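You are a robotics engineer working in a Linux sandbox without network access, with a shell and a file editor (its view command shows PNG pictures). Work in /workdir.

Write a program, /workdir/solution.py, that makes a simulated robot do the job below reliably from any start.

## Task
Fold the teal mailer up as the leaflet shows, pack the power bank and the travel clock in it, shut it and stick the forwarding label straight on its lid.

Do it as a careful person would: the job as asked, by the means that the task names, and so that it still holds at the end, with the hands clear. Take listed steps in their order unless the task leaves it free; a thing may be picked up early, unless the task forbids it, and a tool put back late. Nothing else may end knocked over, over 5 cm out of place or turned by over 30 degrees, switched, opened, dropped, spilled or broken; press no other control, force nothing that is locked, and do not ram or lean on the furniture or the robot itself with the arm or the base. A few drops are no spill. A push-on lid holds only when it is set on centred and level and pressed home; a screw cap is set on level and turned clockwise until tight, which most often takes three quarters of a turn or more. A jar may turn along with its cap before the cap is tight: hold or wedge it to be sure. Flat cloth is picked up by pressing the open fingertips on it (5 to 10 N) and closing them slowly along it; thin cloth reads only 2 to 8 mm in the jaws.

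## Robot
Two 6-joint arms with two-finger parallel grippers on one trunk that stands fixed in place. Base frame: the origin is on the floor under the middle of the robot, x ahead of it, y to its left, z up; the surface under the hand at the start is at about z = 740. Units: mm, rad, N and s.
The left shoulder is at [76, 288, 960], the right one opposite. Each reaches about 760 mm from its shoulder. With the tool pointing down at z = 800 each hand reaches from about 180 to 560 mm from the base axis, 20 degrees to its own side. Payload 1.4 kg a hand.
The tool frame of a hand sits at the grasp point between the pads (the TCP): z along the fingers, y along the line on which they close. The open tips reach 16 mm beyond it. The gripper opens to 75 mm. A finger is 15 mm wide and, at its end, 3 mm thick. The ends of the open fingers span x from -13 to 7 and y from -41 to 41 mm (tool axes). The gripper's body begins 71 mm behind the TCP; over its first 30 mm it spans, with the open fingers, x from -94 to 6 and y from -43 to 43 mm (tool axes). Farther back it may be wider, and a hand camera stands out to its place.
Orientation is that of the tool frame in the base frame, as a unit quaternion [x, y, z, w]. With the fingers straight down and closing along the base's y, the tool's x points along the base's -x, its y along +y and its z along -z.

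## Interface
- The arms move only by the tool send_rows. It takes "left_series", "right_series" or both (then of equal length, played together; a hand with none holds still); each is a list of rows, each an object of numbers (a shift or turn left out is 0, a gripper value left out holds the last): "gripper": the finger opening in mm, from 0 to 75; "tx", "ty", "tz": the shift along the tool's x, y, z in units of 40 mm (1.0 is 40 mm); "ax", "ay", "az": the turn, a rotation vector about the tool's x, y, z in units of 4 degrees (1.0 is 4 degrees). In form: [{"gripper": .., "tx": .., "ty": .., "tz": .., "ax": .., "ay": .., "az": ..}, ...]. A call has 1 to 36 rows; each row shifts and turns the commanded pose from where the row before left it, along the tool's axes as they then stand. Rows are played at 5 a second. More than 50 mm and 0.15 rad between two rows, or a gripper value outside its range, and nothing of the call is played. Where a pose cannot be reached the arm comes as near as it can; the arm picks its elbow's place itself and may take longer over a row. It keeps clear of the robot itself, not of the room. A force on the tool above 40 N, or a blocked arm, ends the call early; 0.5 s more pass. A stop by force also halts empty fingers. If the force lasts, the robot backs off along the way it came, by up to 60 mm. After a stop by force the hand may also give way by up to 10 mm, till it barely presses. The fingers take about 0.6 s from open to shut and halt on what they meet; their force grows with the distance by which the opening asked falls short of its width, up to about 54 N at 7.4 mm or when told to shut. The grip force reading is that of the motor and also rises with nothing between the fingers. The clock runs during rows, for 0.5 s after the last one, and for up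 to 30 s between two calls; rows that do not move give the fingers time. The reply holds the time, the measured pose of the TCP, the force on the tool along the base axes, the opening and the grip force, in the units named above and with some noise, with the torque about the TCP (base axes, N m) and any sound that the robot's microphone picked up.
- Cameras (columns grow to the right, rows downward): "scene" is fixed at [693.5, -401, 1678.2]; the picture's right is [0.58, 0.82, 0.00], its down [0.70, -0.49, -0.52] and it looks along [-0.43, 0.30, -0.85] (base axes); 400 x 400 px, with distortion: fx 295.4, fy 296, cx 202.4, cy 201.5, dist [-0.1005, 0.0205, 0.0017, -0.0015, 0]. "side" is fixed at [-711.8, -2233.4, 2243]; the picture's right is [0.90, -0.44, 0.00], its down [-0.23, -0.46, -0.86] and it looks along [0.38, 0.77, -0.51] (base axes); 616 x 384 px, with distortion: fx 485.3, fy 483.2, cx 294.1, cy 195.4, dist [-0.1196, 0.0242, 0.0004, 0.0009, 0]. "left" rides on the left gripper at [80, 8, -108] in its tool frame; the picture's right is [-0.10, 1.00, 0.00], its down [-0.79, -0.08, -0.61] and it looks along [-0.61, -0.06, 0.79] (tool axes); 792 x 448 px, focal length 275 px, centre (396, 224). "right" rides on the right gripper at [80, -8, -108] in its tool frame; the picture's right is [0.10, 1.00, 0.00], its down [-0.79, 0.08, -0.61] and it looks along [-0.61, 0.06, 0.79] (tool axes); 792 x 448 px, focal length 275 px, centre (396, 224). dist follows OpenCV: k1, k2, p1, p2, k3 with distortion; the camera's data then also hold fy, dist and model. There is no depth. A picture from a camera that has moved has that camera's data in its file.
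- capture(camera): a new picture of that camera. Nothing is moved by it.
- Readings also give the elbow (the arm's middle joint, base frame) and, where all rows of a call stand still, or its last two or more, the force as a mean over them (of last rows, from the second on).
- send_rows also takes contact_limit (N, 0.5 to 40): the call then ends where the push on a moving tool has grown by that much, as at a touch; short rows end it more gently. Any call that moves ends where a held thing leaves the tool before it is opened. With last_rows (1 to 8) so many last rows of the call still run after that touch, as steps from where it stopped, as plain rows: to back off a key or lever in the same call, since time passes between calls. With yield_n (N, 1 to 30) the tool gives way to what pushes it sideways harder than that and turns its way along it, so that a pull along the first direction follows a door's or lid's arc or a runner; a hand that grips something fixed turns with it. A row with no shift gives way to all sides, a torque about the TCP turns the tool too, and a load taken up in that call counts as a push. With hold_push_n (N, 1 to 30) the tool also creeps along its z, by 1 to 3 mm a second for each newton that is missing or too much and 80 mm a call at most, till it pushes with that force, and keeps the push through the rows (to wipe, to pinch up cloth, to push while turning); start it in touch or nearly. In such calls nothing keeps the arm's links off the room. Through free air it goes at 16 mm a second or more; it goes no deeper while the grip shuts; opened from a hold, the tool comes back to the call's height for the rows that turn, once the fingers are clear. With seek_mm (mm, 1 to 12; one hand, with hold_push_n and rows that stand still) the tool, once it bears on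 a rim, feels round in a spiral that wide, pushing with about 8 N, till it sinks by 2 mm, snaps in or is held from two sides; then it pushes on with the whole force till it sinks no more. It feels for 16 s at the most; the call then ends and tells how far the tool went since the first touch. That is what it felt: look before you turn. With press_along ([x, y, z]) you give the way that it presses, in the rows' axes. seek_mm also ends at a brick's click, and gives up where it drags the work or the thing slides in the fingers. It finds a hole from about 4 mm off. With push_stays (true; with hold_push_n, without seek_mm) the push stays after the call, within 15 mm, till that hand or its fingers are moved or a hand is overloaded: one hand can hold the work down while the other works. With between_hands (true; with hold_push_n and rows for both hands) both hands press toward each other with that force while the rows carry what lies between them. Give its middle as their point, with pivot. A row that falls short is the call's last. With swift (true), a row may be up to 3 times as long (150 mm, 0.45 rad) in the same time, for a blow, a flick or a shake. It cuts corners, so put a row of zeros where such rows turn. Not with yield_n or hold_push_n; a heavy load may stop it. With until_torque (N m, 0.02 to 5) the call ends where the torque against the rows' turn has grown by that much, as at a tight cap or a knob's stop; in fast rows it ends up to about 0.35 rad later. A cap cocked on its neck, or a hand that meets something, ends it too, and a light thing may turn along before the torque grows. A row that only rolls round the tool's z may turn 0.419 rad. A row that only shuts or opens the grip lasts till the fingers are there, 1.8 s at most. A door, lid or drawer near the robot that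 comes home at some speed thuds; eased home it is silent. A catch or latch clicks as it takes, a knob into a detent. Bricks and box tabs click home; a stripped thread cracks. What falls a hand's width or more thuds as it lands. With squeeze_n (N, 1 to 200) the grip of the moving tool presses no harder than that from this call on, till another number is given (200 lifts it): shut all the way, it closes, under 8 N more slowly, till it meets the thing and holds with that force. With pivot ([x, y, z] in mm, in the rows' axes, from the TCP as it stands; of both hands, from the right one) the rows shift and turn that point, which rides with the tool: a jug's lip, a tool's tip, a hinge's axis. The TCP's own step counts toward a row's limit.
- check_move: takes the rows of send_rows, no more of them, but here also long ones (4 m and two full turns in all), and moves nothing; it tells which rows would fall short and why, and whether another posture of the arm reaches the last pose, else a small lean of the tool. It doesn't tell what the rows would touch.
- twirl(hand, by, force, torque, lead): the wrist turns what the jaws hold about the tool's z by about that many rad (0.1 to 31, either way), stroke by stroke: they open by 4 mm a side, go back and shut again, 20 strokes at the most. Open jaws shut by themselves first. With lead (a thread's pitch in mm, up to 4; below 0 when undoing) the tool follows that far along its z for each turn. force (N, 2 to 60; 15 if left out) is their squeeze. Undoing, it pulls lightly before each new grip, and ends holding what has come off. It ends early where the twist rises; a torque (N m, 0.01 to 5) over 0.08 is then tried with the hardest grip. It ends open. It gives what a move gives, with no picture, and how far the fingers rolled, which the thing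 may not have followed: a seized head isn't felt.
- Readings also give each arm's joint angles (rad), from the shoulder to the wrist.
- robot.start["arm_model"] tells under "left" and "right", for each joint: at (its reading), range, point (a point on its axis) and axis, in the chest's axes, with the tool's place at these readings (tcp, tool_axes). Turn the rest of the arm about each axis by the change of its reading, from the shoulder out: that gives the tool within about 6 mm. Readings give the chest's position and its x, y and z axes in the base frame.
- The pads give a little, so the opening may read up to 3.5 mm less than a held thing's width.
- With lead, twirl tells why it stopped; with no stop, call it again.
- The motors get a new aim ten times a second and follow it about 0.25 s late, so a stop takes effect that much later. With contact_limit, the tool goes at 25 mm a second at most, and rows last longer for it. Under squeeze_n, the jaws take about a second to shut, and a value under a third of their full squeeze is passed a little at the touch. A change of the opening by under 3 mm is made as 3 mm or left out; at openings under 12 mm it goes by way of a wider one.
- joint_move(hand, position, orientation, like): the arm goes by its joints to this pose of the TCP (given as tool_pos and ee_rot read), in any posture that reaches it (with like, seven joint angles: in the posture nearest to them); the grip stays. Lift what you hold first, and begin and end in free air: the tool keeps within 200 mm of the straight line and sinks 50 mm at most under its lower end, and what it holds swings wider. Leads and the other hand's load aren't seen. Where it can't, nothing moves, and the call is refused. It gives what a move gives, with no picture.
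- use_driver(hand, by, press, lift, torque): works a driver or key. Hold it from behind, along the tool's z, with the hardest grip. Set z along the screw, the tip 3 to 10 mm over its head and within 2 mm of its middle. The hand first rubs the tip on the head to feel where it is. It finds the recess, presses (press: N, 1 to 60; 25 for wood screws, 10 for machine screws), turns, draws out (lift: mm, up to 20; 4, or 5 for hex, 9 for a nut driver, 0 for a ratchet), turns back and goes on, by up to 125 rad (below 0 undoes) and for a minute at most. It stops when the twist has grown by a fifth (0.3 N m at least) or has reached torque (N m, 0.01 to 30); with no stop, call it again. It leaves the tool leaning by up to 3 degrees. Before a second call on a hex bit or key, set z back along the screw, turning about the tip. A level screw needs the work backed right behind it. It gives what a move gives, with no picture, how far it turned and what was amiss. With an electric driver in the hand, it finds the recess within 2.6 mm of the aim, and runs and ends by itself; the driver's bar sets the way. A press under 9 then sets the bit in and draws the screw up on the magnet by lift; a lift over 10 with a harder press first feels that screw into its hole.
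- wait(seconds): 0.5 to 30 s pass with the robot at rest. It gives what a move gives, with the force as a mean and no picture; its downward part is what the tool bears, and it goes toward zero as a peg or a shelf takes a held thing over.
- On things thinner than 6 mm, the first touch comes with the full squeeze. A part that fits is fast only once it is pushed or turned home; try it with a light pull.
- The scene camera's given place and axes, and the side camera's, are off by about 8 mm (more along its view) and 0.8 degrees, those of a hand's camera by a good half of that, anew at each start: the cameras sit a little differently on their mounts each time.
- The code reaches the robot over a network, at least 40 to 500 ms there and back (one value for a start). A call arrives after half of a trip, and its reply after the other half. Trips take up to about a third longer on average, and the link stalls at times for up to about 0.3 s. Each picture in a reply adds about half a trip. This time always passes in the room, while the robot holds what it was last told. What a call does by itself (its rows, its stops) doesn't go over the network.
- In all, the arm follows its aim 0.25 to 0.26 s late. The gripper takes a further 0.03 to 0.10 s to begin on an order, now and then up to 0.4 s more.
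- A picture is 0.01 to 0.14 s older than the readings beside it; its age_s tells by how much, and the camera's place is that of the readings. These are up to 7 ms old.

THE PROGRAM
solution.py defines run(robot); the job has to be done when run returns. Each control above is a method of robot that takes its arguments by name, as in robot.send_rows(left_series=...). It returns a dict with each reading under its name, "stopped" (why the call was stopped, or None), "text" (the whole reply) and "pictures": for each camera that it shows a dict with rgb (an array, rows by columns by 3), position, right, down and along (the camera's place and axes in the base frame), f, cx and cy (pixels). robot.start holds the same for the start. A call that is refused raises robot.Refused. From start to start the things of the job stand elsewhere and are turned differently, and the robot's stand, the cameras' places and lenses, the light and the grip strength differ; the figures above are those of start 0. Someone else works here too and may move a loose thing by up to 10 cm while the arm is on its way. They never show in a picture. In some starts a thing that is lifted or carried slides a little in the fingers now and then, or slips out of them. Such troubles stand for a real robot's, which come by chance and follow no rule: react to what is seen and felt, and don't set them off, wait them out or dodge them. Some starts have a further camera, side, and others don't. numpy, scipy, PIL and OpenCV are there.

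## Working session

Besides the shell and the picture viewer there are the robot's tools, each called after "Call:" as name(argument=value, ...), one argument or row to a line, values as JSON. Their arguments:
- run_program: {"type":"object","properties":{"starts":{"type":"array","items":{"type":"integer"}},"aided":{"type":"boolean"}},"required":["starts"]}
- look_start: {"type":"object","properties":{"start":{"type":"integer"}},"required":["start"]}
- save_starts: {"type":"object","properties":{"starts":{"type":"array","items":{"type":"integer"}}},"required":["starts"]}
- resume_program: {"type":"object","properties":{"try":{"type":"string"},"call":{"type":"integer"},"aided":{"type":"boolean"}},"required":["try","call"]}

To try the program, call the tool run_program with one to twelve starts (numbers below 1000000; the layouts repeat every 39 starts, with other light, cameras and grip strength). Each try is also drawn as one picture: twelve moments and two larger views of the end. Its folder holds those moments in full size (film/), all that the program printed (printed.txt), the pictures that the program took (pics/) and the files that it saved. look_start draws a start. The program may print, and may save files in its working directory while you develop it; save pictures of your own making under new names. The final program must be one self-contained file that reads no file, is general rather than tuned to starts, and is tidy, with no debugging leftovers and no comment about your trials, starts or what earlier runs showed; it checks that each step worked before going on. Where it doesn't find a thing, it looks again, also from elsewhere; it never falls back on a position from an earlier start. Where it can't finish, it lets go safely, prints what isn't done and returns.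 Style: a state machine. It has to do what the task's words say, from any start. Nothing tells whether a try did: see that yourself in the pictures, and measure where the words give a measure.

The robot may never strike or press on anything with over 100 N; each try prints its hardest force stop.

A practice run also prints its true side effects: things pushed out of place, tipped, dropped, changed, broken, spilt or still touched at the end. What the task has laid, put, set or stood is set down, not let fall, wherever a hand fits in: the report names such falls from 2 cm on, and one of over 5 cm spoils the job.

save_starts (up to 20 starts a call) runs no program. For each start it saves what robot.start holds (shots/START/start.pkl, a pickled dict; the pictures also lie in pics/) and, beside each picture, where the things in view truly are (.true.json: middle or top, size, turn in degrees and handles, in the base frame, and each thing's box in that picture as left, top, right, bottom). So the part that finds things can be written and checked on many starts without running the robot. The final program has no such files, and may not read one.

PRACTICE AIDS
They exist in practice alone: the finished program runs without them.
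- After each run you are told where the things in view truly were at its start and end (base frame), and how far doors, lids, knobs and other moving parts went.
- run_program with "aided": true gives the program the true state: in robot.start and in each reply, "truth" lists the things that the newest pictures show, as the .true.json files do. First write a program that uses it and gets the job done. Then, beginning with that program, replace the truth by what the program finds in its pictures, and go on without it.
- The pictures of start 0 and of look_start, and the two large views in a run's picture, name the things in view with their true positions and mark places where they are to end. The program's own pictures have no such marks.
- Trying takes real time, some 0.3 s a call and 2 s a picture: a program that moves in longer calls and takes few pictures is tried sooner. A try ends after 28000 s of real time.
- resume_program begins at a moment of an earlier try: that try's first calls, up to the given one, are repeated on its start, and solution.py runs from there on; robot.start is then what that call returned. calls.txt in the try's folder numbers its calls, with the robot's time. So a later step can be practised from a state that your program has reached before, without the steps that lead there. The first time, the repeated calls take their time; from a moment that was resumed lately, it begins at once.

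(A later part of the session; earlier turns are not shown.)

```bash
cd /workdir; cat src/model.py src/body.py
```

```text
# ---------------------------------------------------------------- the mailer's shape
#
# Box frame: origin in the middle of the floor panel, in the card's middle plane; x along the long side
# (+x is the side named R), +y toward the lid, z up. Outlines are given as they lie in the flat blank.

FLOOR_X, FLOOR_Y = 88.2, 56.5
WALL = 63.0
EAR_X, WING_X = 85.0, 77.0
SIGN = {'R': 1, 'L': -1}
TOP_X, INNER_X, INNER_END = 151.2, 158.2, 217.0
LID_Y, TUCK_Y, TUCK_END, FRONT_END = 119.5, 229.0, 286.0, 117.3


def box_at(places):
    """The box frame for places (x, y, yaw) on the table."""
    x, y, yaw = np.moveaxis(np.asarray(places, float), -1, 0)
    return frame(rot_z(yaw), vectors(x, y, TABLE_Z + CARD / 2))


def arc(x, y, radius, start, end, count):
    return [(x + radius * np.cos(a), y + radius * np.sin(a)) for a in np.radians(np.linspace(start, end, count))]


def mirrored(half):
    return half + [(-x, y) for x, y in half[::-1]]


def blank_panels():
    """name: (parent, point on the crease, crease axis, outline)."""
    panels = {
        'floor': (None, (0, 0), (1, 0), mirrored([(FLOOR_X, -FLOOR_Y), (FLOOR_X, FLOOR_Y)])),
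        'front': ('floor', (0, -FLOOR_Y), (-1, 0),
                  mirrored(arc(0, -FRONT_END, 10.5, 67, 0, 3) + [(EAR_X, -FRONT_END), (EAR_X, -FLOOR_Y)])),
        'back': ('floor', (0, FLOOR_Y), (1, 0), mirrored([(EAR_X, FLOOR_Y), (EAR_X, LID_Y)])),
        'lid': ('back', (0, LID_Y), (1, 0), mirrored([(WING_X, LID_Y), (WING_X, TUCK_Y)])),
        'tuck': ('lid', (0, TUCK_Y), (1, 0), mirrored([(72, TUCK_Y)] + arc(50, TUCK_END - 22, 22, 0, 90, 5))),
    }
    ear = [(EAR_X, 59.5), (133, 59.5), (135.6, 62), (135.6, 100.3), (112, 113.9), (EAR_X, 116)]
    wing = [(WING_X, 122.5), (88, 124), (102, 132), (118.5, 149.5), (130, 168), (130, 203), (WING_X, 222)]
    for side, s in (('R', 1), ('L', -1)):
        def sided(points):
            return [(s * x, y) for x, y in points]
        for name, parent, crease, outline in (
                ('front_ear', 'front', EAR_X, [(x, -y) for x, y in ear]),
                ('back_ear', 'back', EAR_X, ear),
                ('wing', 'lid', WING_X, wing),
                ('outer', 'floor', FLOOR_X, [(FLOOR_X, -57), (TOP_X, -57), (TOP_X, 57), (FLOOR_X, 57)]),
                ('top', 'outer' + side, TOP_X, [(TOP_X, -53.2), (INNER_X, -53.2), (INNER_X, 53.2), (TOP_X, 53.2)]),
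                ('inner', 'top' + side, INNER_X, [(INNER_X, -53.2), (INNER_END, -50), (INNER_END, 50), (INNER_X, 53.2)])):
            panels[name + side] = (parent, (s * crease, 0), (0, -s), sided(outline))
    return panels


class Blank:
    """Panels and creases of the mailer. A shape is an array of crease angles in degrees, one a panel."""

    def __init__(self):
        panels = blank_panels()
        self.names = list(panels)
        self.index = {name: i for i, name in enumerate(self.names)}
        self.parent = [self.index.get(p[0], -1) for p in panels.values()]
        self.pivot = np.array([(*p[1], 0) for p in panels.values()], float)
        self.axis = np.array([(*p[2], 0) for p in panels.values()], float)
        self.outlines = [self.anticlockwise(np.array(p[3], float)) for p in panels.values()]
        self.count = len(self.names)
        self.carries = np.eye(self.count, dtype=bool)
        for i in range(1, self.count):
            self.carries[:, i] |= self.carries[:, self.parent[i]]
        self.chart = np.full((960, 960), -1, np.int8)
        for i, outline in enumerate(self.outlines):
            cv2.fillPoly(self.chart, [np.round(self.to_chart(outline) * 16).astype(np.int32)], i, shift=4)
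        self.distances = np.array([self.distance_map(outline) for outline in self.outlines])
        self.sample_edges()

    @staticmethod
    def anticlockwise(outline):
        following = np.roll(outline, -1, 0)
        area = (outline[:, 0] * following[:, 1] - outline[:, 1] * following[:, 0]).sum()
        return outline if area > 0 else outline[::-1]

    @staticmethod
    def distance_map(outline):
        image = np.ones((700, 700), np.uint8)
        cv2.fillPoly(image, [np.round((outline + (350, 280)) * 16).astype(np.int32)], 0, shift=4)
        return np.minimum(cv2.distanceTransform(image, cv2.DIST_L2, 5) + 0.5, 255).astype(np.uint8)

    @staticmethod
    def to_chart(points):
        return (points + (240, 160)) * 2

    def panel_at(self, points):
        """The panel that holds each point of the flat blank, or -1."""
        cell = np.clip(np.round(self.to_chart(points)), 0, 959).astype(int)
        return self.chart[cell[..., 1], cell[..., 0]]

    def sample_edges(self, spacing=4.0):
        points, along, owner = [], [], []
        for i, outline in enumerate(self.outlines):
            for a, b in zip(outline, np.roll(outline, -1, 0)):
                length = np.linalg.norm(b - a)
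                count = int(round(length / spacing)) if length > 7.5 else 0
                for t in (np.arange(count) + 0.5) / max(count, 1):
                    points.append((*(a + (b - a) * t), 0))
                    along.append((*(b - a) / length, 0))
                    owner.append(i)
        self.edge, self.along, self.owner = np.array(points), np.array(along), np.array(owner)
        self.outward = np.c_[self.along[:, 1], -self.along[:, 0], self.along[:, 2]]
        self.neighbour = self.panel_at((self.edge + 0.9 * self.outward)[:, :2])

    def frames(self, shape):
        """For each panel, the transform from flat-blank coordinates to the box frame."""
        out = placed(turn(self.axis, shape), self.pivot, self.pivot)
        out[..., 0, :, :] = np.eye(4)
        for i in range(1, self.count):
            out[..., i, :, :] = out[..., self.parent[i], :, :] @ out[..., i, :, :]
        return out

    def changed(self, shape, **angles):
        """A shape, or a series of them, with some creases at other angles."""
        out = np.tile(shape, np.broadcast_shapes(*map(np.shape, angles.values())) + (1,))
        for name, angle in angles.items():
            out[..., self.index[name]] = angle
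        return out

    def crease(self, name, shape):
        """A panel's crease as a frame: x out along the unfolded panel, z the way it folds."""
        i = self.index[name]
        axes = np.c_[cross(UP, self.axis[i]), -self.axis[i], UP]
        return self.frames(shape)[..., self.parent[i], :, :] @ frame(axes, self.pivot[i])

    def gaps(self, frames, points):
        """Distance from points (.., n, 3) to each panel (.., panel, n)."""
        local = (points[..., None, :, :] - frames[..., None, :3, 3]) @ frames[..., :3, :3]
        cell = np.clip(np.round(local[..., :2] + (350, 280)), 0, 699).astype(int)
        beside = self.distances[np.arange(self.count)[:, None], cell[..., 1], cell[..., 0]]
        return np.hypot(beside, local[..., 2]) - CARD / 2

    def cast(self, frames, eye, targets):
        """Per panel, the fraction of the way from the eye to each target at which it is hit (inf: missed)."""
        R, t = frames[:, :3, :3], frames[:, :3, 3]
        origin = np.einsum('kji,kj->ki', R, eye - t)
        rays = (targets - eye) @ R
        depth = -origin[:, 2:] / np.where(np.abs(rays[..., 2]) < 1e-6, 1e-6, rays[..., 2])
        hit = self.panel_at(origin[:, None, :2] + depth[..., None] * rays[..., :2])
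        return np.where((hit == np.arange(self.count)[:, None]) & (depth > 0), depth, np.inf)


BLANK = Blank()


# ---------------------------------------------------------------- the arms' bulk, as balls

class Bulk:
    """Balls that cover an arm: the two fingers, the hand with its camera, the wrist, forearm and upper arm."""
    FINGER = np.array([(-2, 1.5, 13, 3), (3, 1.5, 13, 3), (-8, 3, 4, 4.5), (2, 3, 4, 4.5), (-17, 4, -7, 6), (-7, 4, -7, 6),
                       (3, 4, -7, 6), (-28, 6, -21, 8), (-13, 6, -21, 8), (3, 6, -21, 8), (-42, 8, -37, 10),
                       (-20, 8, -37, 10), (3, 9, -37, 11), (-80, 10, -55, 12), (-58, 10, -52, 13), (-36, 10, -54, 13),
                       (-15, 10, -54, 13), (4, 10, -54, 13)])
    PALM = np.array([(x, y, -77, 17) for x in (-82, -55, -30, -6) for y in (-30, 0, 30)]
                    + [(-44, 0, z, 31) for z in (-105, -130, -155, -180)] + [(-83, 0, -98, 16)]
                    + [(x, 0, -123, 6) for x in (-5, 8, 21, 34, 47, 60)] + [(83, 0, -120, 21)])
    HAND = np.r_[FINGER, FINGER * (1, -1, 1, 1), PALM]
    FINGERS = 2 * len(FINGER)
    SPREAD = np.r_[np.repeat([0.5, -0.5], len(FINGER)), np.zeros(len(PALM))][:, None] * Y
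    RADII = np.r_[HAND[:, 3], 36, 38, 32, 38, 38, np.full(7, 36), np.full(5, 48)]
    LOWER = len(RADII) - 12
    AT_WORK = np.r_[np.maximum(0, 16 + 0.17 * (HAND[:, 2] - 16)), np.zeros(len(RADII) - len(HAND))]
    CARE = 1 + AT_WORK / 9
    LARGE = np.flatnonzero(RADII >= 6)

    @classmethod
    def centres(cls, links, opening):
        T, points, axes = links
        local = cls.HAND[:, :3] + np.asarray(opening, float)[..., None, None] * cls.SPREAD
        shoulder, elbow, knuckle, motor = (points[..., [i], :] for i in (1, 2, 3, 4))
        wrist, hinge = apply(T, WRIST)[..., None, :], axes[..., [3], :]
        crook = elbow + 60 * unit(cross(hinge, elbow - knuckle) + 0.245 * (knuckle - elbow))
        return np.concatenate([
            local @ np.swapaxes(T[..., :3, :3], -1, -2) + T[..., None, :3, 3],
            wrist + np.c_[[45, 72]] * unit(motor - wrist), (knuckle + motor) / 2, knuckle + np.c_[[15, -15]] * hinge,
            crook + np.c_[np.linspace(0, 0.86, 7)] * (knuckle - crook),
            shoulder + np.c_[np.linspace(0.2, 1, 5)] * (elbow - shoulder)], -2)

    @classmethod
    def between(cls, a, b):
        """The gap from each ball of an arm (.., ball, 3) to another arm in any of its poses."""
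        b = b[..., cls.LARGE, :].reshape(-1, 3)
        squared = (a ** 2).sum(-1)[..., None] + (b ** 2).sum(-1) - 2 * a @ b.T
        radii = np.resize(cls.RADII[cls.LARGE], len(b))
        return (np.sqrt(np.maximum(squared, 0)) - radii).min(-1) - cls.RADII


class Block:
    """A thing in the way, as a box with a frame and half sizes."""

    def __init__(self, pose, half):
        self.pose, self.half = pose, np.array(half, float)

    def gaps(self, points):
        return np.linalg.norm(np.maximum(np.abs(apply(inverse(self.pose), points)) - self.half, 0), axis=-1)


STAND = Block(frame(None, (0, 0, 805)), (156, 417, 45))
```

```bash
cd /workdir; cat src/edges.py src/estimate.py
```

```text
# ---------------------------------------------------------------- pictures

class Lens:
    """A hand camera's projection."""

    def __init__(self, picture):
        self.focal = np.array([picture['f'], picture.get('fy', picture['f'])], float)
        self.centre = np.array([picture['cx'], picture['cy']], float) - 0.5
        self.size = np.array(np.shape(picture['rgb'])[1::-1])

    def project(self, points):
        """Pixels of points given in the camera's frame."""
        return points[..., :2] / np.maximum(points[..., 2:], 1.0) * self.focal + self.centre

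    def rays(self, pixels):
        flat = (np.asarray(pixels, float) - self.centre) / self.focal
        return np.concatenate([flat, np.ones_like(flat[..., :1])], -1)

    def shows(self, points, margin=5):
        pixels = self.project(points)
        return (points[..., 2] > 20) & ((pixels >= margin) & (pixels < self.size - margin)).all(-1)


class Colours:
    """What an array of colours shows: card, table, the red clock, something white or something dark."""

    def __init__(self, rgb):
        r, g, b = np.moveaxis(rgb.astype(np.float32), -1, 0)
        self.tint, self.bright = g - r, np.maximum(r, g)
        self.teal, warm = self.tint / (g + r + 20), (r - b) / (r + b + 40)
        self.card = self.teal > 0.17
        self.red = (self.teal < -0.3) & (r > 50)
        self.table = (warm > 0.18) & (self.bright > 55) & ~self.red
        self.white = (warm < 0.16) & (np.abs(self.teal) < 0.1) & (self.bright > 105)
        self.dark = (self.bright < 65) & ~self.card & ~self.table


def sample(image, pixels):
    """Values of an image at a two-dimensional array of pixels."""
    pixels = np.clip(pixels, -1e4, 1e4).astype(np.float32)
    return cv2.remap(image, pixels[..., 0], pixels[..., 1], cv2.INTER_LINEAR, borderMode=cv2.BORDER_REPLICATE)


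def peaks(strength, offsets):
    """Place and height of each row's highest peak, to a fraction of a step."""
    rows = np.arange(len(strength))
    k = np.clip(strength.argmax(1), 1, strength.shape[1] - 2)
    a, b, c = strength[rows, k - 1], strength[rows, k], strength[rows, k + 1]
    shift = np.clip(0.5 * (a - c) / np.minimum(a - 2 * b + c, -1e-6), -1, 1)
    return offsets[k] + shift * (offsets[1] - offsets[0]), b


def fingertip_pixels(images):
    """The two open fingertips in a hand's pictures: the only things that stay dark in all of them."""
    parts = [image[140:260, 270:522] for image in images]
    liveliness = np.percentile([2.0 * part.max(-1) - part.min(-1) for part in parts], 70, axis=0)
    image = cv2.resize(liveliness.astype(np.float32), None, fx=4, fy=4, interpolation=cv2.INTER_LINEAR)
    tips = []
    for start in (0, 504):
        half = image[:, start:start + 504]
        dark, bright = np.percentile(half[-60:], 10), np.median(half[:160])
        count, labels, stats, _ = cv2.connectedComponentsWithStats((half < (dark + bright) / 2).astype(np.uint8))
        if count < 2:
            return None
        rows, columns = np.nonzero(labels == 1 + stats[1:, cv2.CC_STAT_AREA].argmax())
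        cap = rows < rows.min() + 8
        tips.append(((columns[cap].mean() + start + 0.5) / 4 + 269.5, rows.min() / 4 + 139.5))
    return np.array(tips)


class Shot:
    """A hand camera's picture, or one that is only planned, with the motor angles and the arms' bulk."""

    def __init__(self, arm, q, balls, image=None):
        self.hand, self.lens, self.q, self.load, self.lean = arm.hand, arm.lens, q, arm.model.load(q), arm.lean
        self.camera = arm.model.camera(arm.model.terms, q, self.load, self.lean)[0]
        self.image = image
        balls = np.reshape(apply(inverse(self.camera), balls), (-1, 3))
        radii = np.resize(Bulk.RADII, len(balls)) + 2
        ahead = (balls[:, 2] > 0) & (np.linalg.norm(balls, axis=1) > radii + 15)
        self.balls, self.radii = balls[ahead], radii[ahead]

    def hidden(self, points):
        """Whether an arm is in the way of points that are given in the camera's frame."""
        distance = np.linalg.norm(points, axis=-1, keepdims=True)
        along = points / distance @ self.balls.T
        return ((along < distance + self.radii) & ((self.balls ** 2).sum(1) - along ** 2 < self.radii ** 2)).any(-1)

    def pixels(self, points):
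        return self.lens.project(apply(inverse(self.camera), points))

    def on_level(self, pixels, z):
        """Where the rays through pixels meet a height."""
        rays = self.lens.rays(pixels) @ self.camera[:3, :3].T
        return self.camera[:3, 3] + rays * (z - self.camera[2, 3]) / np.minimum(rays[..., 2:], -0.02)


# ---------------------------------------------------------------- what is believed about arms and mailer

TIP = np.array([6.0, 39.2, 15.0])


class Edges:
    """Places in one picture at which the card's teal face should end, and where it was found to."""

    def __init__(self, shot, points, owner, pixels, normal):
        self.shot, self.points, self.owner, self.found, self.normal = shot, points, owner, pixels, normal
        self.seen, self.miss = np.ones(len(points), bool), np.zeros(len(points))

    def seek(self, reach):
        """Look across each edge, within reach pixels."""
        if len(self.points):
            offsets = np.arange(-reach - 3, reach + 3.01, 0.5)
            line = Colours(sample(self.shot.image, self.found[:, None] + offsets[:, None] * self.normal[:, None]))
            inside, beyond, offsets = line.teal[:, :-12], line.teal[:, 9:-3], offsets[6:-6]
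            drop = (line.tint[:, 5:-7] - line.tint[:, 7:-5]) / (np.abs(line.tint[:, :-12]) + 12)
            drop *= (inside > 0.15) & (beyond < inside - 0.12)
            self.miss, height = peaks(drop * np.exp(-(offsets / reach) ** 2 / 3), offsets)
            self.found, self.seen = self.found + self.miss[:, None] * self.normal, height > 0.08
        return self

    def agreement(self, pixels=1.5):
        return self.seen * np.exp(-(self.miss / pixels) ** 4)


class Belief:
    """One Gaussian over both arms' error terms, the mailer's place and its crease angles."""
    ARM = {'left': slice(0, ArmModel.SIZE), 'right': slice(ArmModel.SIZE, 2 * ArmModel.SIZE)}
    PLACE = slice(2 * ArmModel.SIZE, 2 * ArmModel.SIZE + 6)
    SHAPE = slice(PLACE.stop, PLACE.stop + BLANK.count)
    SIZE = SHAPE.stop
    WOBBLE = np.array([0.7, 0.7, 0.7, 0.2, 0.2, 0.2])

    def __init__(self, models):
        self.models = models
        self.mean = np.r_[ArmModel.MEAN, ArmModel.MEAN, 400, 0, TABLE_Z + CARD / 2, 0, 0, -90, np.zeros(BLANK.count)]
        self.cov = np.diag(np.r_[ArmModel.SPREAD, ArmModel.SPREAD, 30, 30, 0.05, 0.02, 0.02, 8,
                                 np.full(BLANK.count, 0.02)] ** 2)

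    def box(self, mean=None):
        place = (self.mean if mean is None else mean)[self.PLACE]
        return frame(rot_z(place[5]) @ rot_exp(np.radians([place[3], place[4], 0])), place[:3])

    @property
    def place(self):
        return self.mean[self.PLACE][[0, 1, 5]]

    @property
    def shape(self):
        return self.mean[self.SHAPE]

    def angle(self, name):
        return self.shape[BLANK.index[name]]

    def doubt(self, name):
        i = self.SHAPE.start + BLANK.index[name]
        return np.sqrt(self.cov[i, i])

    def reset(self, i, value, spread):
        self.cov[i, :] = self.cov[:, i] = 0
        self.cov[i, i], self.mean[i] = spread ** 2, value

    def expect(self, name, angle, spread):
        self.reset(self.SHAPE.start + BLANK.index[name], angle, spread)

    def put(self, place, shift, twist):
        for k, value, spread in zip((0, 1, 5), place, (shift, shift, twist)):
            self.reset(self.PLACE.start + k, value, spread)

    def lift(self, height):
        """The mailer hangs this high in a hand, or at 0 lies on the table."""
        for k, value, spread in ((2, TABLE_Z + CARD / 2 + height, 5), (3, 0, 4), (4, 0, 4)):
            self.reset(self.PLACE.start + k, value, spread if height else spread / 200)

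    def loosen(self, shift, twist, bend):
        """Allow for the mailer having shifted and turned, and for its folded creases having moved."""
        spreads = np.zeros(self.SIZE)
        spreads[self.PLACE] = shift, shift, 0, 0, 0, twist
        spreads[self.SHAPE] = np.where(np.abs(self.shape) > 8, bend, 0.3) * (np.arange(BLANK.count) > 0)
        self.cov += np.diag(spreads ** 2)

    def gain(self, shot, weights):
        """By how much a planned shot would lessen the doubt about some of the state."""
        jacobian = self.aim(shot, self.mean)
        J, wobble = self.linearise(self.edges(shot, self.mean), jacobian, self.mean)
        J = np.c_[J, wobble]
        H = J.T @ J / 9 + np.diag(np.r_[np.zeros(self.SIZE), self.WOBBLE ** -2])
        H[:self.SIZE, :self.SIZE] += np.linalg.inv(self.cov)
        return weights @ (np.sqrt(np.diag(self.cov)) - np.sqrt(np.diag(np.linalg.inv(H))[:self.SIZE]))

    def see_fingertips(self, shots):
        """Fix the camera's place on the hand from where it sees the open fingertips."""
        hand, pixels = shots[0].hand, fingertip_pixels([shot.image for shot in shots])
        if pixels is None:
            return
        model, part, mean = self.models[hand], self.ARM[hand], self.mean.copy()

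        def pixels_at(terms):
            return shots[0].lens.project(apply(inverse(model.true_mount(terms)), [TIP * (1, -1, 1), TIP])).ravel()
        for _ in range(4):
            now = pixels_at(mean[part])
            H = np.zeros((4, self.SIZE))
            for k in range(24, 30):
                H[:, part.start + k] = (pixels_at(mean[part] + 0.01 * np.eye(ArmModel.SIZE)[k]) - now) / 0.01
            gain = self.cov @ H.T @ np.linalg.inv(H @ self.cov @ H.T + 0.3 ** 2 * np.eye(4))
            mean = self.mean + gain @ (pixels.ravel() - now + H @ (mean - self.mean))
        if np.abs(pixels_at(mean[part]) - pixels.ravel()).max() < 1.5:
            self.adopt(mean, self.cov - gain @ H @ self.cov)

    def aim(self, shot, mean, wobble=np.zeros(6)):
        """Put a shot's camera where a state has it. Gives the camera's change with the arm's terms."""
        C, J = self.models[shot.hand].camera(mean[self.ARM[shot.hand]], shot.q, shot.load, shot.lean)
        shot.camera = frame(rot_exp(np.radians(wobble[3:])) @ C[:3, :3], C[:3, 3] + wobble[:3])
        return J

    def edges(self, shot, mean, panels=None):
        """The edges that a shot should show: those against anything but card, and those whose brown cut is in view."""
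        lens, frames = shot.lens, BLANK.frames(mean[self.SHAPE])
        to_camera = inverse(shot.camera) @ self.box(mean)
        eye = inverse(to_camera)[:3, 3]
        index = np.arange(len(BLANK.owner)) if panels is None else np.flatnonzero(panels[BLANK.owner])
        seen = apply(to_camera, apply(frames[BLANK.owner[index]], BLANK.edge[index]))
        shown = lens.shows(seen)
        index = index[shown][~shot.hidden(seen[shown])]
        panel, cut = frames[BLANK.owner[index]], BLANK.neighbour[index] < 0
        middle, face = apply(panel, BLANK.edge[index]), panel[:, :3, 2]
        along, outward = rotate(panel[:, :3, :3], BLANK.along[index]), rotate(panel[:, :3, :3], BLANK.outward[index])
        distance = np.linalg.norm(middle - eye, axis=1, keepdims=True)
        sight = (middle - eye) / distance
        across = unit(cross(along, sight) + 1e-9)
        across *= np.where((across * outward).sum(1, keepdims=True) < 0, -1, 1)
        step, rise = distance / lens.focal[0] * across, (across * face).sum(1)
        near, far = -np.sign((sight * face).sum(1)) * CARD / 2, np.sign(rise) * CARD / 2
        stripe = cut * np.abs((far - near) * rise) * lens.focal[0] / distance[:, 0]
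        rim = middle + far[:, None] * face
        own, inside, just, farther = (BLANK.cast(frames, eye, targets).min(0) for targets in (
            middle - 0.5 * outward, middle - 2.5 * step, rim + 2 * step, rim + 5 * step))
        keep = (own > 1 - 4 / distance[:, 0]) & np.isfinite(inside) & (np.abs((along * sight).sum(1)) < 0.97)
        keep &= np.isinf(just) & np.isinf(farther) | (stripe > 1.5) & (just > 1 - 2 / distance[:, 0])
        lift = np.where(cut, near, far)[keep, None]
        pixels, ahead, aside = (lens.project(apply(to_camera, (middle + shift)[keep] + lift * face[keep]))
                                for shift in (0, along, step))
        normal = unit((ahead - pixels)[:, ::-1] * (1, -1) + 1e-9)
        normal *= np.sign(((aside - pixels) * normal).sum(1, keepdims=True))
        return Edges(shot, BLANK.edge[index[keep]] + lift * UP, BLANK.owner[index[keep]], pixels, normal)

    def linearise(self, edges, camera_jacobian, mean):
        """Work out the edges' misses in pixels. Gives their change with the state and with the picture's wobble."""
        lens, C, box = edges.shot.lens, edges.shot.camera, self.box(mean)
        frames = box @ BLANK.frames(mean[self.SHAPE])
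        world = apply(frames[edges.owner], edges.points)
        seen = apply(inverse(C), world)
        seen[:, 2] = np.maximum(seen[:, 2], 5.0)
        edges.miss = ((edges.found - lens.project(seen)) * edges.normal).sum(1)
        scaled = edges.normal * lens.focal / seen[:, 2:]
        pull = np.c_[scaled, -(scaled * seen[:, :2]).sum(1) / seen[:, 2]] @ C[:3, :3].T
        by_camera = -np.c_[pull, cross(world - C[:3, 3], pull)]
        J = np.zeros((len(world), self.SIZE))
        J[:, self.ARM[edges.shot.hand]] = by_camera @ camera_jacobian
        box_axes = np.c_[box[:3, :2], UP]
        J[:, self.PLACE] = np.c_[pull, np.radians(cross(world - box[:3, 3], pull) @ box_axes)]
        axes, pivots = rotate(frames[:, :3, :3], BLANK.axis), apply(frames, BLANK.pivot)
        swing = cross(world, pull) @ axes.T - pull @ cross(axes, pivots).T
        J[:, self.SHAPE] = np.radians(swing) * BLANK.carries[:, edges.owner].T
        J[:, self.SHAPE.start] = 0
        return J, by_camera * np.r_[1, 1, 1, np.radians([1, 1, 1])]

    def fit(self, shots, start, reaches, panels=None):
        """Fit the state to pictures, from a first guess. Gives mean, covariance and edges; the belief stays as it is."""
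        size = self.SIZE + 6 * len(shots)
        prior, x = np.zeros((2, size))
        prior[:self.SIZE], x[:self.SIZE] = self.mean, start
        knowledge = np.diag(np.r_[np.zeros(self.SIZE), np.tile(self.WOBBLE ** -2, len(shots))])
        knowledge[:self.SIZE, :self.SIZE] = np.linalg.inv(self.cov)
        wobbles = [slice(first, first + 6) for first in range(self.SIZE, size, 6)]
        for reach in reaches:
            for shot, part in zip(shots, wobbles):
                self.aim(shot, x, x[part])
            found = [self.edges(shot, x, panels).seek(reach) for shot in shots]
            for _ in range(3):
                H, g = knowledge.copy(), knowledge @ (prior - x)
                for part, edges in zip(wobbles, found):
                    J = np.zeros((len(edges.points), size))
                    J[:, :self.SIZE], J[:, part] = self.linearise(edges, self.aim(edges.shot, x, x[part]), x)
                    noise = 0.3 * reach
                    weight = edges.seen / noise ** 2 / (1 + (edges.miss / noise) ** 2)
                    H += J.T @ (J * weight[:, None])
                    g += J.T @ (edges.miss * weight)
                x = x + np.linalg.solve(H, g)
        return x[:self.SIZE], np.linalg.inv(H)[:self.SIZE, :self.SIZE], found

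    def scan(self, shots, mean, i, panels):
        """The angle of a crease, within the doubt about it, at which some panels' edges meet the pictures, if any."""
        k, mean = self.SHAPE.start + i, mean.copy()
        spread = np.sqrt(self.cov[k, k])
        angles = self.mean[k] + 3.0 * np.arange(-int(0.9 * spread), int(0.9 * spread) + 1)
        angles = angles[(angles > (-60 if 'ear' in BLANK.names[i] else -25)) & (angles < 130)]
        scores = -((angles - self.mean[k]) / spread) ** 2 / 2
        for n, mean[k] in enumerate(angles):
            scores[n] += sum((self.edges(shot, mean, panels).seek(4).agreement(3) - 0.4).sum() for shot in shots)
        return angles[scores.argmax()] if scores.max(initial=0) > 3.5 else None

    def interpret(self, shots, start=None, reaches=(16, 10, 6)):
        """Fit the panels that are known best, then scan the doubtful creases, then fit all that were found."""
        doubtful = np.sqrt(np.diag(self.cov)[self.SHAPE]) > 6

        def known():
            return ~BLANK.carries[doubtful].any(0)
        mean = self.fit(shots, self.mean if start is None else start, reaches, known())[0]
        for i in np.flatnonzero(doubtful):
            if known()[BLANK.parent[i]]:
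                doubtful[i] = False
                angle = self.scan(shots, mean, i, BLANK.carries[i] & known())
                doubtful[i] = angle is None
                mean[self.SHAPE.start + i] = self.shape[i] if angle is None else angle
        return self.fit(shots, mean, (6, 4, 3), known())

    def adopt(self, mean, cov):
        self.mean, self.cov = mean.copy(), (cov + cov.T) / 2
        for hand in HANDS:
            self.models[hand].terms = self.mean[self.ARM[hand]].copy()
```

```bash
cd /workdir; cat src/sight.py src/motion.py
```

```text
# ---------------------------------------------------------------- finding things

def cover(shots, shape, guesses):
    """The place (x, y, yaw) at which the mailer best covers the card in some pictures, sought from guesses."""
    outlines = [apply(panel, np.c_[outline, np.zeros(len(outline))])
                for panel, outline in zip(BLANK.frames(shape), BLANK.outlines)]
    corners, ends = np.concatenate(outlines), np.cumsum([len(outline) for outline in outlines])[:-1]
    evidence = []
    for shot in shots:
        colours = Colours(shot.image[::4, ::4])
        pixels = 4 * np.moveaxis(np.indices(colours.card.shape)[::-1], 0, -1)
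        plain = ~colours.dark & ~shot.hidden(600 * shot.lens.rays(pixels))
        evidence.append(np.where(colours.card, 1.0, -1.0 * plain))

    def misfit(place):
        world, total = apply(box_at(place), corners), 0.0
        for shot, signs in zip(shots, evidence):
            mask = np.zeros(signs.shape, np.uint8)
            for polygon in np.split(np.clip(4 * shot.pixels(world), -2e4, 2e4).astype(np.int32), ends):
                cv2.fillPoly(mask, [polygon], 1, shift=4)
            total -= signs[mask > 0].sum()
        return total
    simplex = np.r_[np.zeros((1, 3)), np.diag([30, 30, 12])]
    fits = [minimize(misfit, guess, method='Nelder-Mead', options=dict(initial_simplex=guess + simplex, maxfev=70))
            for guess in sorted(guesses, key=misfit)[:5]]
    return min(fits, key=lambda fit: fit.fun).x


class Thing:
    """A flat thing with rounded corners, known by its colour and size. Its pose is that of its underside."""
    WAYS = np.array(arc(0, 0, 1, 0, 345, 24))

    def __init__(self, name, size, colour, rounding):
        self.name, self.half, self.colour, self.pose = name, np.array(size) / 2, colour, None
        outline, bevel = np.sign(self.WAYS + 1e-9) * (self.half[:2] - rounding) + rounding * self.WAYS, rounding / 2
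        self.rings = np.array([vectors(*(outline - inset * self.WAYS).T, z)
                               for inset, z in ((bevel, size[2]), (0, size[2] - bevel), (0, bevel))])

    @property
    def block(self):
        return Block(self.pose @ frame(None, self.half * UP), self.half)

    def find(self, shot, z, around):
        """Seek it at a height, with some kind of colour around it. Gives its doubt (mm) and pose for each match."""
        colours, matches = Colours(shot.image), []
        own = getattr(colours, self.colour)
        near = cv2.dilate(own.astype(np.uint8), np.ones((15, 15))) > 0
        mask = cv2.morphologyEx((own | colours.white & near).astype(np.uint8), cv2.MORPH_CLOSE, np.ones((5, 5)))
        for contour in cv2.findContours(mask, cv2.RETR_EXTERNAL, cv2.CHAIN_APPROX_NONE)[0]:
            contour = contour[:, 0]
            middle, size, _ = cv2.minAreaRect(shot.on_level(contour, z + 2 * self.half[2])[:, :2].astype(np.float32))
            middle = np.array([*middle, z])
            if len(contour) < 40 or not 0.3 < np.prod(size) / np.prod(2 * self.half[:2]) < 3.5:
                continue
            extents = contour @ self.WAYS.T
            beyond = contour[extents.argmax(0)] + 4 * self.WAYS
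            depth, steepness = apply(inverse(shot.camera), middle)[2], unit(shot.camera[:3, 3] - middle)[2]
            points = depth * shot.lens.rays(beyond)
            plain = shot.lens.shows(points, 1) & ~shot.hidden(points)
            columns, rows = beyond[plain].astype(int).T
            if steepness > 0.35 and plain.sum() >= 14 and getattr(colours, around)[rows, columns].mean() > 0.25:
                scale = depth / shot.lens.focal[0]
                miss, pose = self.match(shot, middle, extents.max(0) + 0.5, plain, scale)
                if miss < 1.5 + 0.8 * scale:
                    matches.append(((miss + scale + 0.15 * (~plain).sum()) / steepness ** 2, pose))
        return matches

    def match(self, shot, middle, extents, plain, scale):
        """Fit its outline to a patch's extents. Its sides may or may not be part of the patch."""
        def pose(place):
            return frame(rot_z(place[2]), (place[0], place[1], middle[2]))

        def misses(place):
            reach = (shot.pixels(apply(pose(place), self.rings)) @ self.WAYS.T).max(1)
            top, whole = reach[:2].max(0), reach.max(0)
            return scale * (np.clip(extents, top, whole) - extents + 0.1 * (whole - extents))[plain]
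        fit = min((least_squares(misses, (*middle[:2], yaw), loss='soft_l1', max_nfev=20) for yaw in (0, 60, 120)),
                  key=lambda fit: fit.cost)
        return np.sqrt(np.mean(fit.fun ** 2)), pose(fit.x)


class Ground:
    """Where the table is bare. Its near and right edges are open; whatever else bounds it is taken to be tall."""
    CELL, CORNER = 6.0, np.array([60.0, -780.0])

    def __init__(self, shots, panels, blocks):
        cells = np.moveaxis(np.indices((150, 260)), 0, -1) * self.CELL + self.CORNER
        points = vectors(cells[..., 0], cells[..., 1], TABLE_Z)
        bare = np.zeros(cells.shape[:2], bool)
        for shot in shots:
            seen = apply(inverse(shot.camera), points)
            bare |= shot.lens.shows(seen) & Colours(sample(shot.image, shot.lens.project(seen))).table & ~shot.hidden(seen)
        bare = ndimage.binary_opening(bare, iterations=2)
        covered = (BLANK.gaps(panels, points.reshape(-1, 3)).min(0) < 15).reshape(bare.shape)
        for block in blocks:
            covered |= block.gaps(points) < 45
        near = int(np.percentile(bare[:, 50:210].argmax(0), 25))
        right = int(np.median(bare[near + 10:near + 60].argmax(1)))
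        self.near, self.right = self.CORNER + self.CELL * np.array([near, right])
        free = ndimage.binary_closing(bare | covered, iterations=3)
        free[:near + 8], free[:, :right + 10] = free[near + 8], free[:, [right + 10]]
        self.room = self.CELL * ndimage.distance_transform_edt(ndimage.binary_fill_holes(free))

    def gaps(self, points):
        cell = np.clip(np.round((points[..., :2] - self.CORNER) / self.CELL), 0, np.subtract(self.room.shape, 1)).astype(int)
        return self.room[cell[..., 0], cell[..., 1]] - self.CELL

    def support(self, points):
        """How far points are from the table's open edges."""
        return np.minimum(points[..., 0] - self.near, points[..., 1] - self.right)


# ---------------------------------------------------------------- moving the arms

TIP_END = np.array([0.0, 0.0, 16.0])
WIDE = 75.0


class Arm:
    """One arm: its readings, the pose last commanded, and commands that make up for the joints' friction."""
    FRICTION = np.radians([0.33, 1.1, 0.65, 0.45, 0.62, 0.45])

    def __init__(self, hand, start):
        self.hand = hand
        chest = frame(orthonormal(np.array(start['chest axes']).T), start['chest position'])
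        self.chain = Chain(start['arm_model'][hand], chest, SIDE[hand])
        self.model, self.lens = ArmModel(self.chain), Lens(start['pictures'][hand])
        self.read(start)
        self.resync()
        self.opening = min(self.width, WIDE)

    def read(self, reply):
        self.stated = frame(Rotation.from_quat(reply[self.hand + '_ee_rot']).as_matrix(), reply[self.hand + '_tool_pos'])
        self.q = self.chain.refine(self.stated, np.array(reply[self.hand + '_joint angles'])[JOINTS])
        self.width = reply[self.hand + '_grip_width']
        self.force = np.array(reply[self.hand + '_contact_force'])

    def resync(self):
        self.command, self.q_command = self.stated.copy(), self.q.copy()

    @property
    def lean(self):
        """Which way each joint is being urged, from -1 to 1."""
        return np.clip((self.q_command - self.q) / self.FRICTION, -1, 1)

    @property
    def tool(self):
        return self.model.links(self.q, self.lean)[0]

    @property
    def balls(self):
        """The arm where it is, and where the robot takes its command to put it."""
        return np.array([Bulk.centres(links, self.width)
                         for links in (self.model.links(self.q), self.chain.forward(self.q_command))])

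    def joint_path(self, frames):
        path, margin = self.model.solve(frames)
        if margin.min() < -4:
            raise Setback(f'the {self.hand} arm cannot reach that far')
        return path

    def commands(self, path, forces=None, point=TIP_END):
        """Commands that lead each joint by its friction along a path, and bear with forces at a tool point."""
        lead, last, out = self.lean * self.FRICTION, self.q, []
        for q in path:
            lead = np.clip(lead + 12 * (q - last), -self.FRICTION, self.FRICTION)
            out.append(q + lead)
            last = q
        return np.array(out) + (0 if forces is None else self.model.strain(path, forces, point))

    def even(self, commands, openings):
        """Commands with their openings, and steps put in wherever one would be too long for a row."""
        commands = np.clip(commands, *(self.chain.limits + (0.004, -0.004)).T)
        openings = np.broadcast_to(self.opening if openings is None else openings, len(commands))
        joints = np.r_[[self.q_command], commands]
        frames, out = self.chain.forward(joints)[0], []
        for i, opening in enumerate(openings):
            distance, angle = apart(frames[i], frames[i + 1])
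            count = int(np.ceil(max(distance / 44, angle / 7.6, 1e-6)))
            out += [(q, opening) for q in np.linspace(joints[i], joints[i + 1], count + 1)[1:]]
        return out

    def rows(self, steps):
        rows = []
        for q, opening in steps:
            T = self.chain.forward(q)[0]
            step = inverse(self.command) @ T
            values = np.r_[step[:3, 3] / 40, np.degrees(rot_log(step[:3, :3])) / 4]
            rows.append(dict(zip(('tx', 'ty', 'tz', 'ax', 'ay', 'az'), map(float, values))))
            if opening != self.opening:
                rows[-1]['gripper'] = self.opening = float(np.clip(opening, 0, WIDE))
            self.command, self.q_command = T, q
        return rows


class Rig:
    """Both arms and the robot that plays their rows."""

    def __init__(self, robot):
        self.robot, self.heard, self.slips = robot, '', 0
        self.arms = {hand: Arm(hand, robot.start) for hand in HANDS}

    def play(self, moves, rest=0, **options):
        """Play commands and openings, given per hand. A stop is a setback unless a contact limit asks for one."""
        steps = {hand: self.arms[hand].even(*move) for hand, move in moves.items()}
        length = max(map(len, steps.values())) + rest
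        steps = {hand: some + [some[-1]] * (length - len(some)) for hand, some in steps.items()}
        for first in range(0, length, 36):
            series = {hand + '_series': self.arms[hand].rows(some[first:first + 36]) for hand, some in steps.items()}
            reply = self.robot.send_rows(**series, **options)
            self.heard += ''.join(line for line in reply['text'].splitlines() if 'heard' in line)
            for arm in self.arms.values():
                arm.read(reply)
            if not reply['stopped'] and 'short by' not in reply['text']:
                continue
            left = {hand: ([arm.q_command], None) for hand, arm in self.arms.items()}
            for arm in self.arms.values():
                arm.resync()
            slip = re.search(r'row (\d+).*left the tool', reply['text'])
            if slip:
                self.slips += 1
                first = min(first + int(slip[1]), length - 1)
                left.update({hand: tuple(zip(*some[first:])) for hand, some in steps.items()})
                return self.play(left, **options)
            if 'contact_limit' in options:
                return False
            raise Setback(f"a move ended early: {reply['stopped'] or 'it fell short'}")
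        return True

    def along(self, hand, goals, openings=None, forces=None, point=TIP_END, step=15.0, angle=5.0):
        """Commands and openings for a path through goals; openings and forces are given at the goals."""
        arm = self.arms[hand]
        goals = np.reshape(goals, (-1, 4, 4))
        pieces = [densify(a, [b], step, angle, point) for a, b in zip([arm.tool, *goals], goals)]
        ends = np.cumsum([len(piece) for piece in pieces]) - 1
        rows = np.arange(ends[-1] + 1)
        if openings is not None:
            openings = np.interp(rows, ends, np.broadcast_to(openings, len(goals)))
        if forces is not None:
            forces = np.array([np.interp(rows, ends, part) for part in np.broadcast_to(forces, (len(goals), 3)).T]).T
        return arm.commands(arm.joint_path(np.concatenate(pieces)), forces, point), openings

    def move(self, hand, goals, openings=None, forces=None, point=TIP_END, step=15.0, angle=5.0, **options):
        return self.play({hand: self.along(hand, goals, openings, forces, point, step, angle)}, **options)

    def grip(self, hand, opening, rest=2, **options):
        """Work the fingers alone. Gives the width that they come to."""
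        arm = self.arms[hand]
        self.play({hand: ([arm.q_command], opening)}, rest, **options)
        return arm.width

    def settle(self, hand, goal, point=TIP_END, tolerance=1.2):
        """Work off what the soft joints leave between the tool and its goal."""
        arm = self.arms[hand]
        for _ in range(3):
            if apart(arm.tool, goal, point)[0] < tolerance:
                break
            error = arm.joint_path(goal) - arm.q
            urge, need = arm.q_command - arm.q, np.sign(error) * arm.FRICTION
            slipping = np.sign(error) * (urge - need) > -0.3 * arm.FRICTION
            urge = np.where(np.abs(error) > np.radians(0.08), np.where(slipping, urge, need) + error, urge)
            self.play({hand: ([arm.q + urge], None)}, rest=2)

    def shot(self, hand):
        picture = self.robot.capture(camera=hand)['pictures'][hand]
        image = cv2.GaussianBlur(np.ascontiguousarray(picture['rgb'][..., :3]), (0, 0), 0.7)
        return Shot(self.arms[hand], self.arms[hand].q, [arm.balls[0] for arm in self.arms.values()], image)
```

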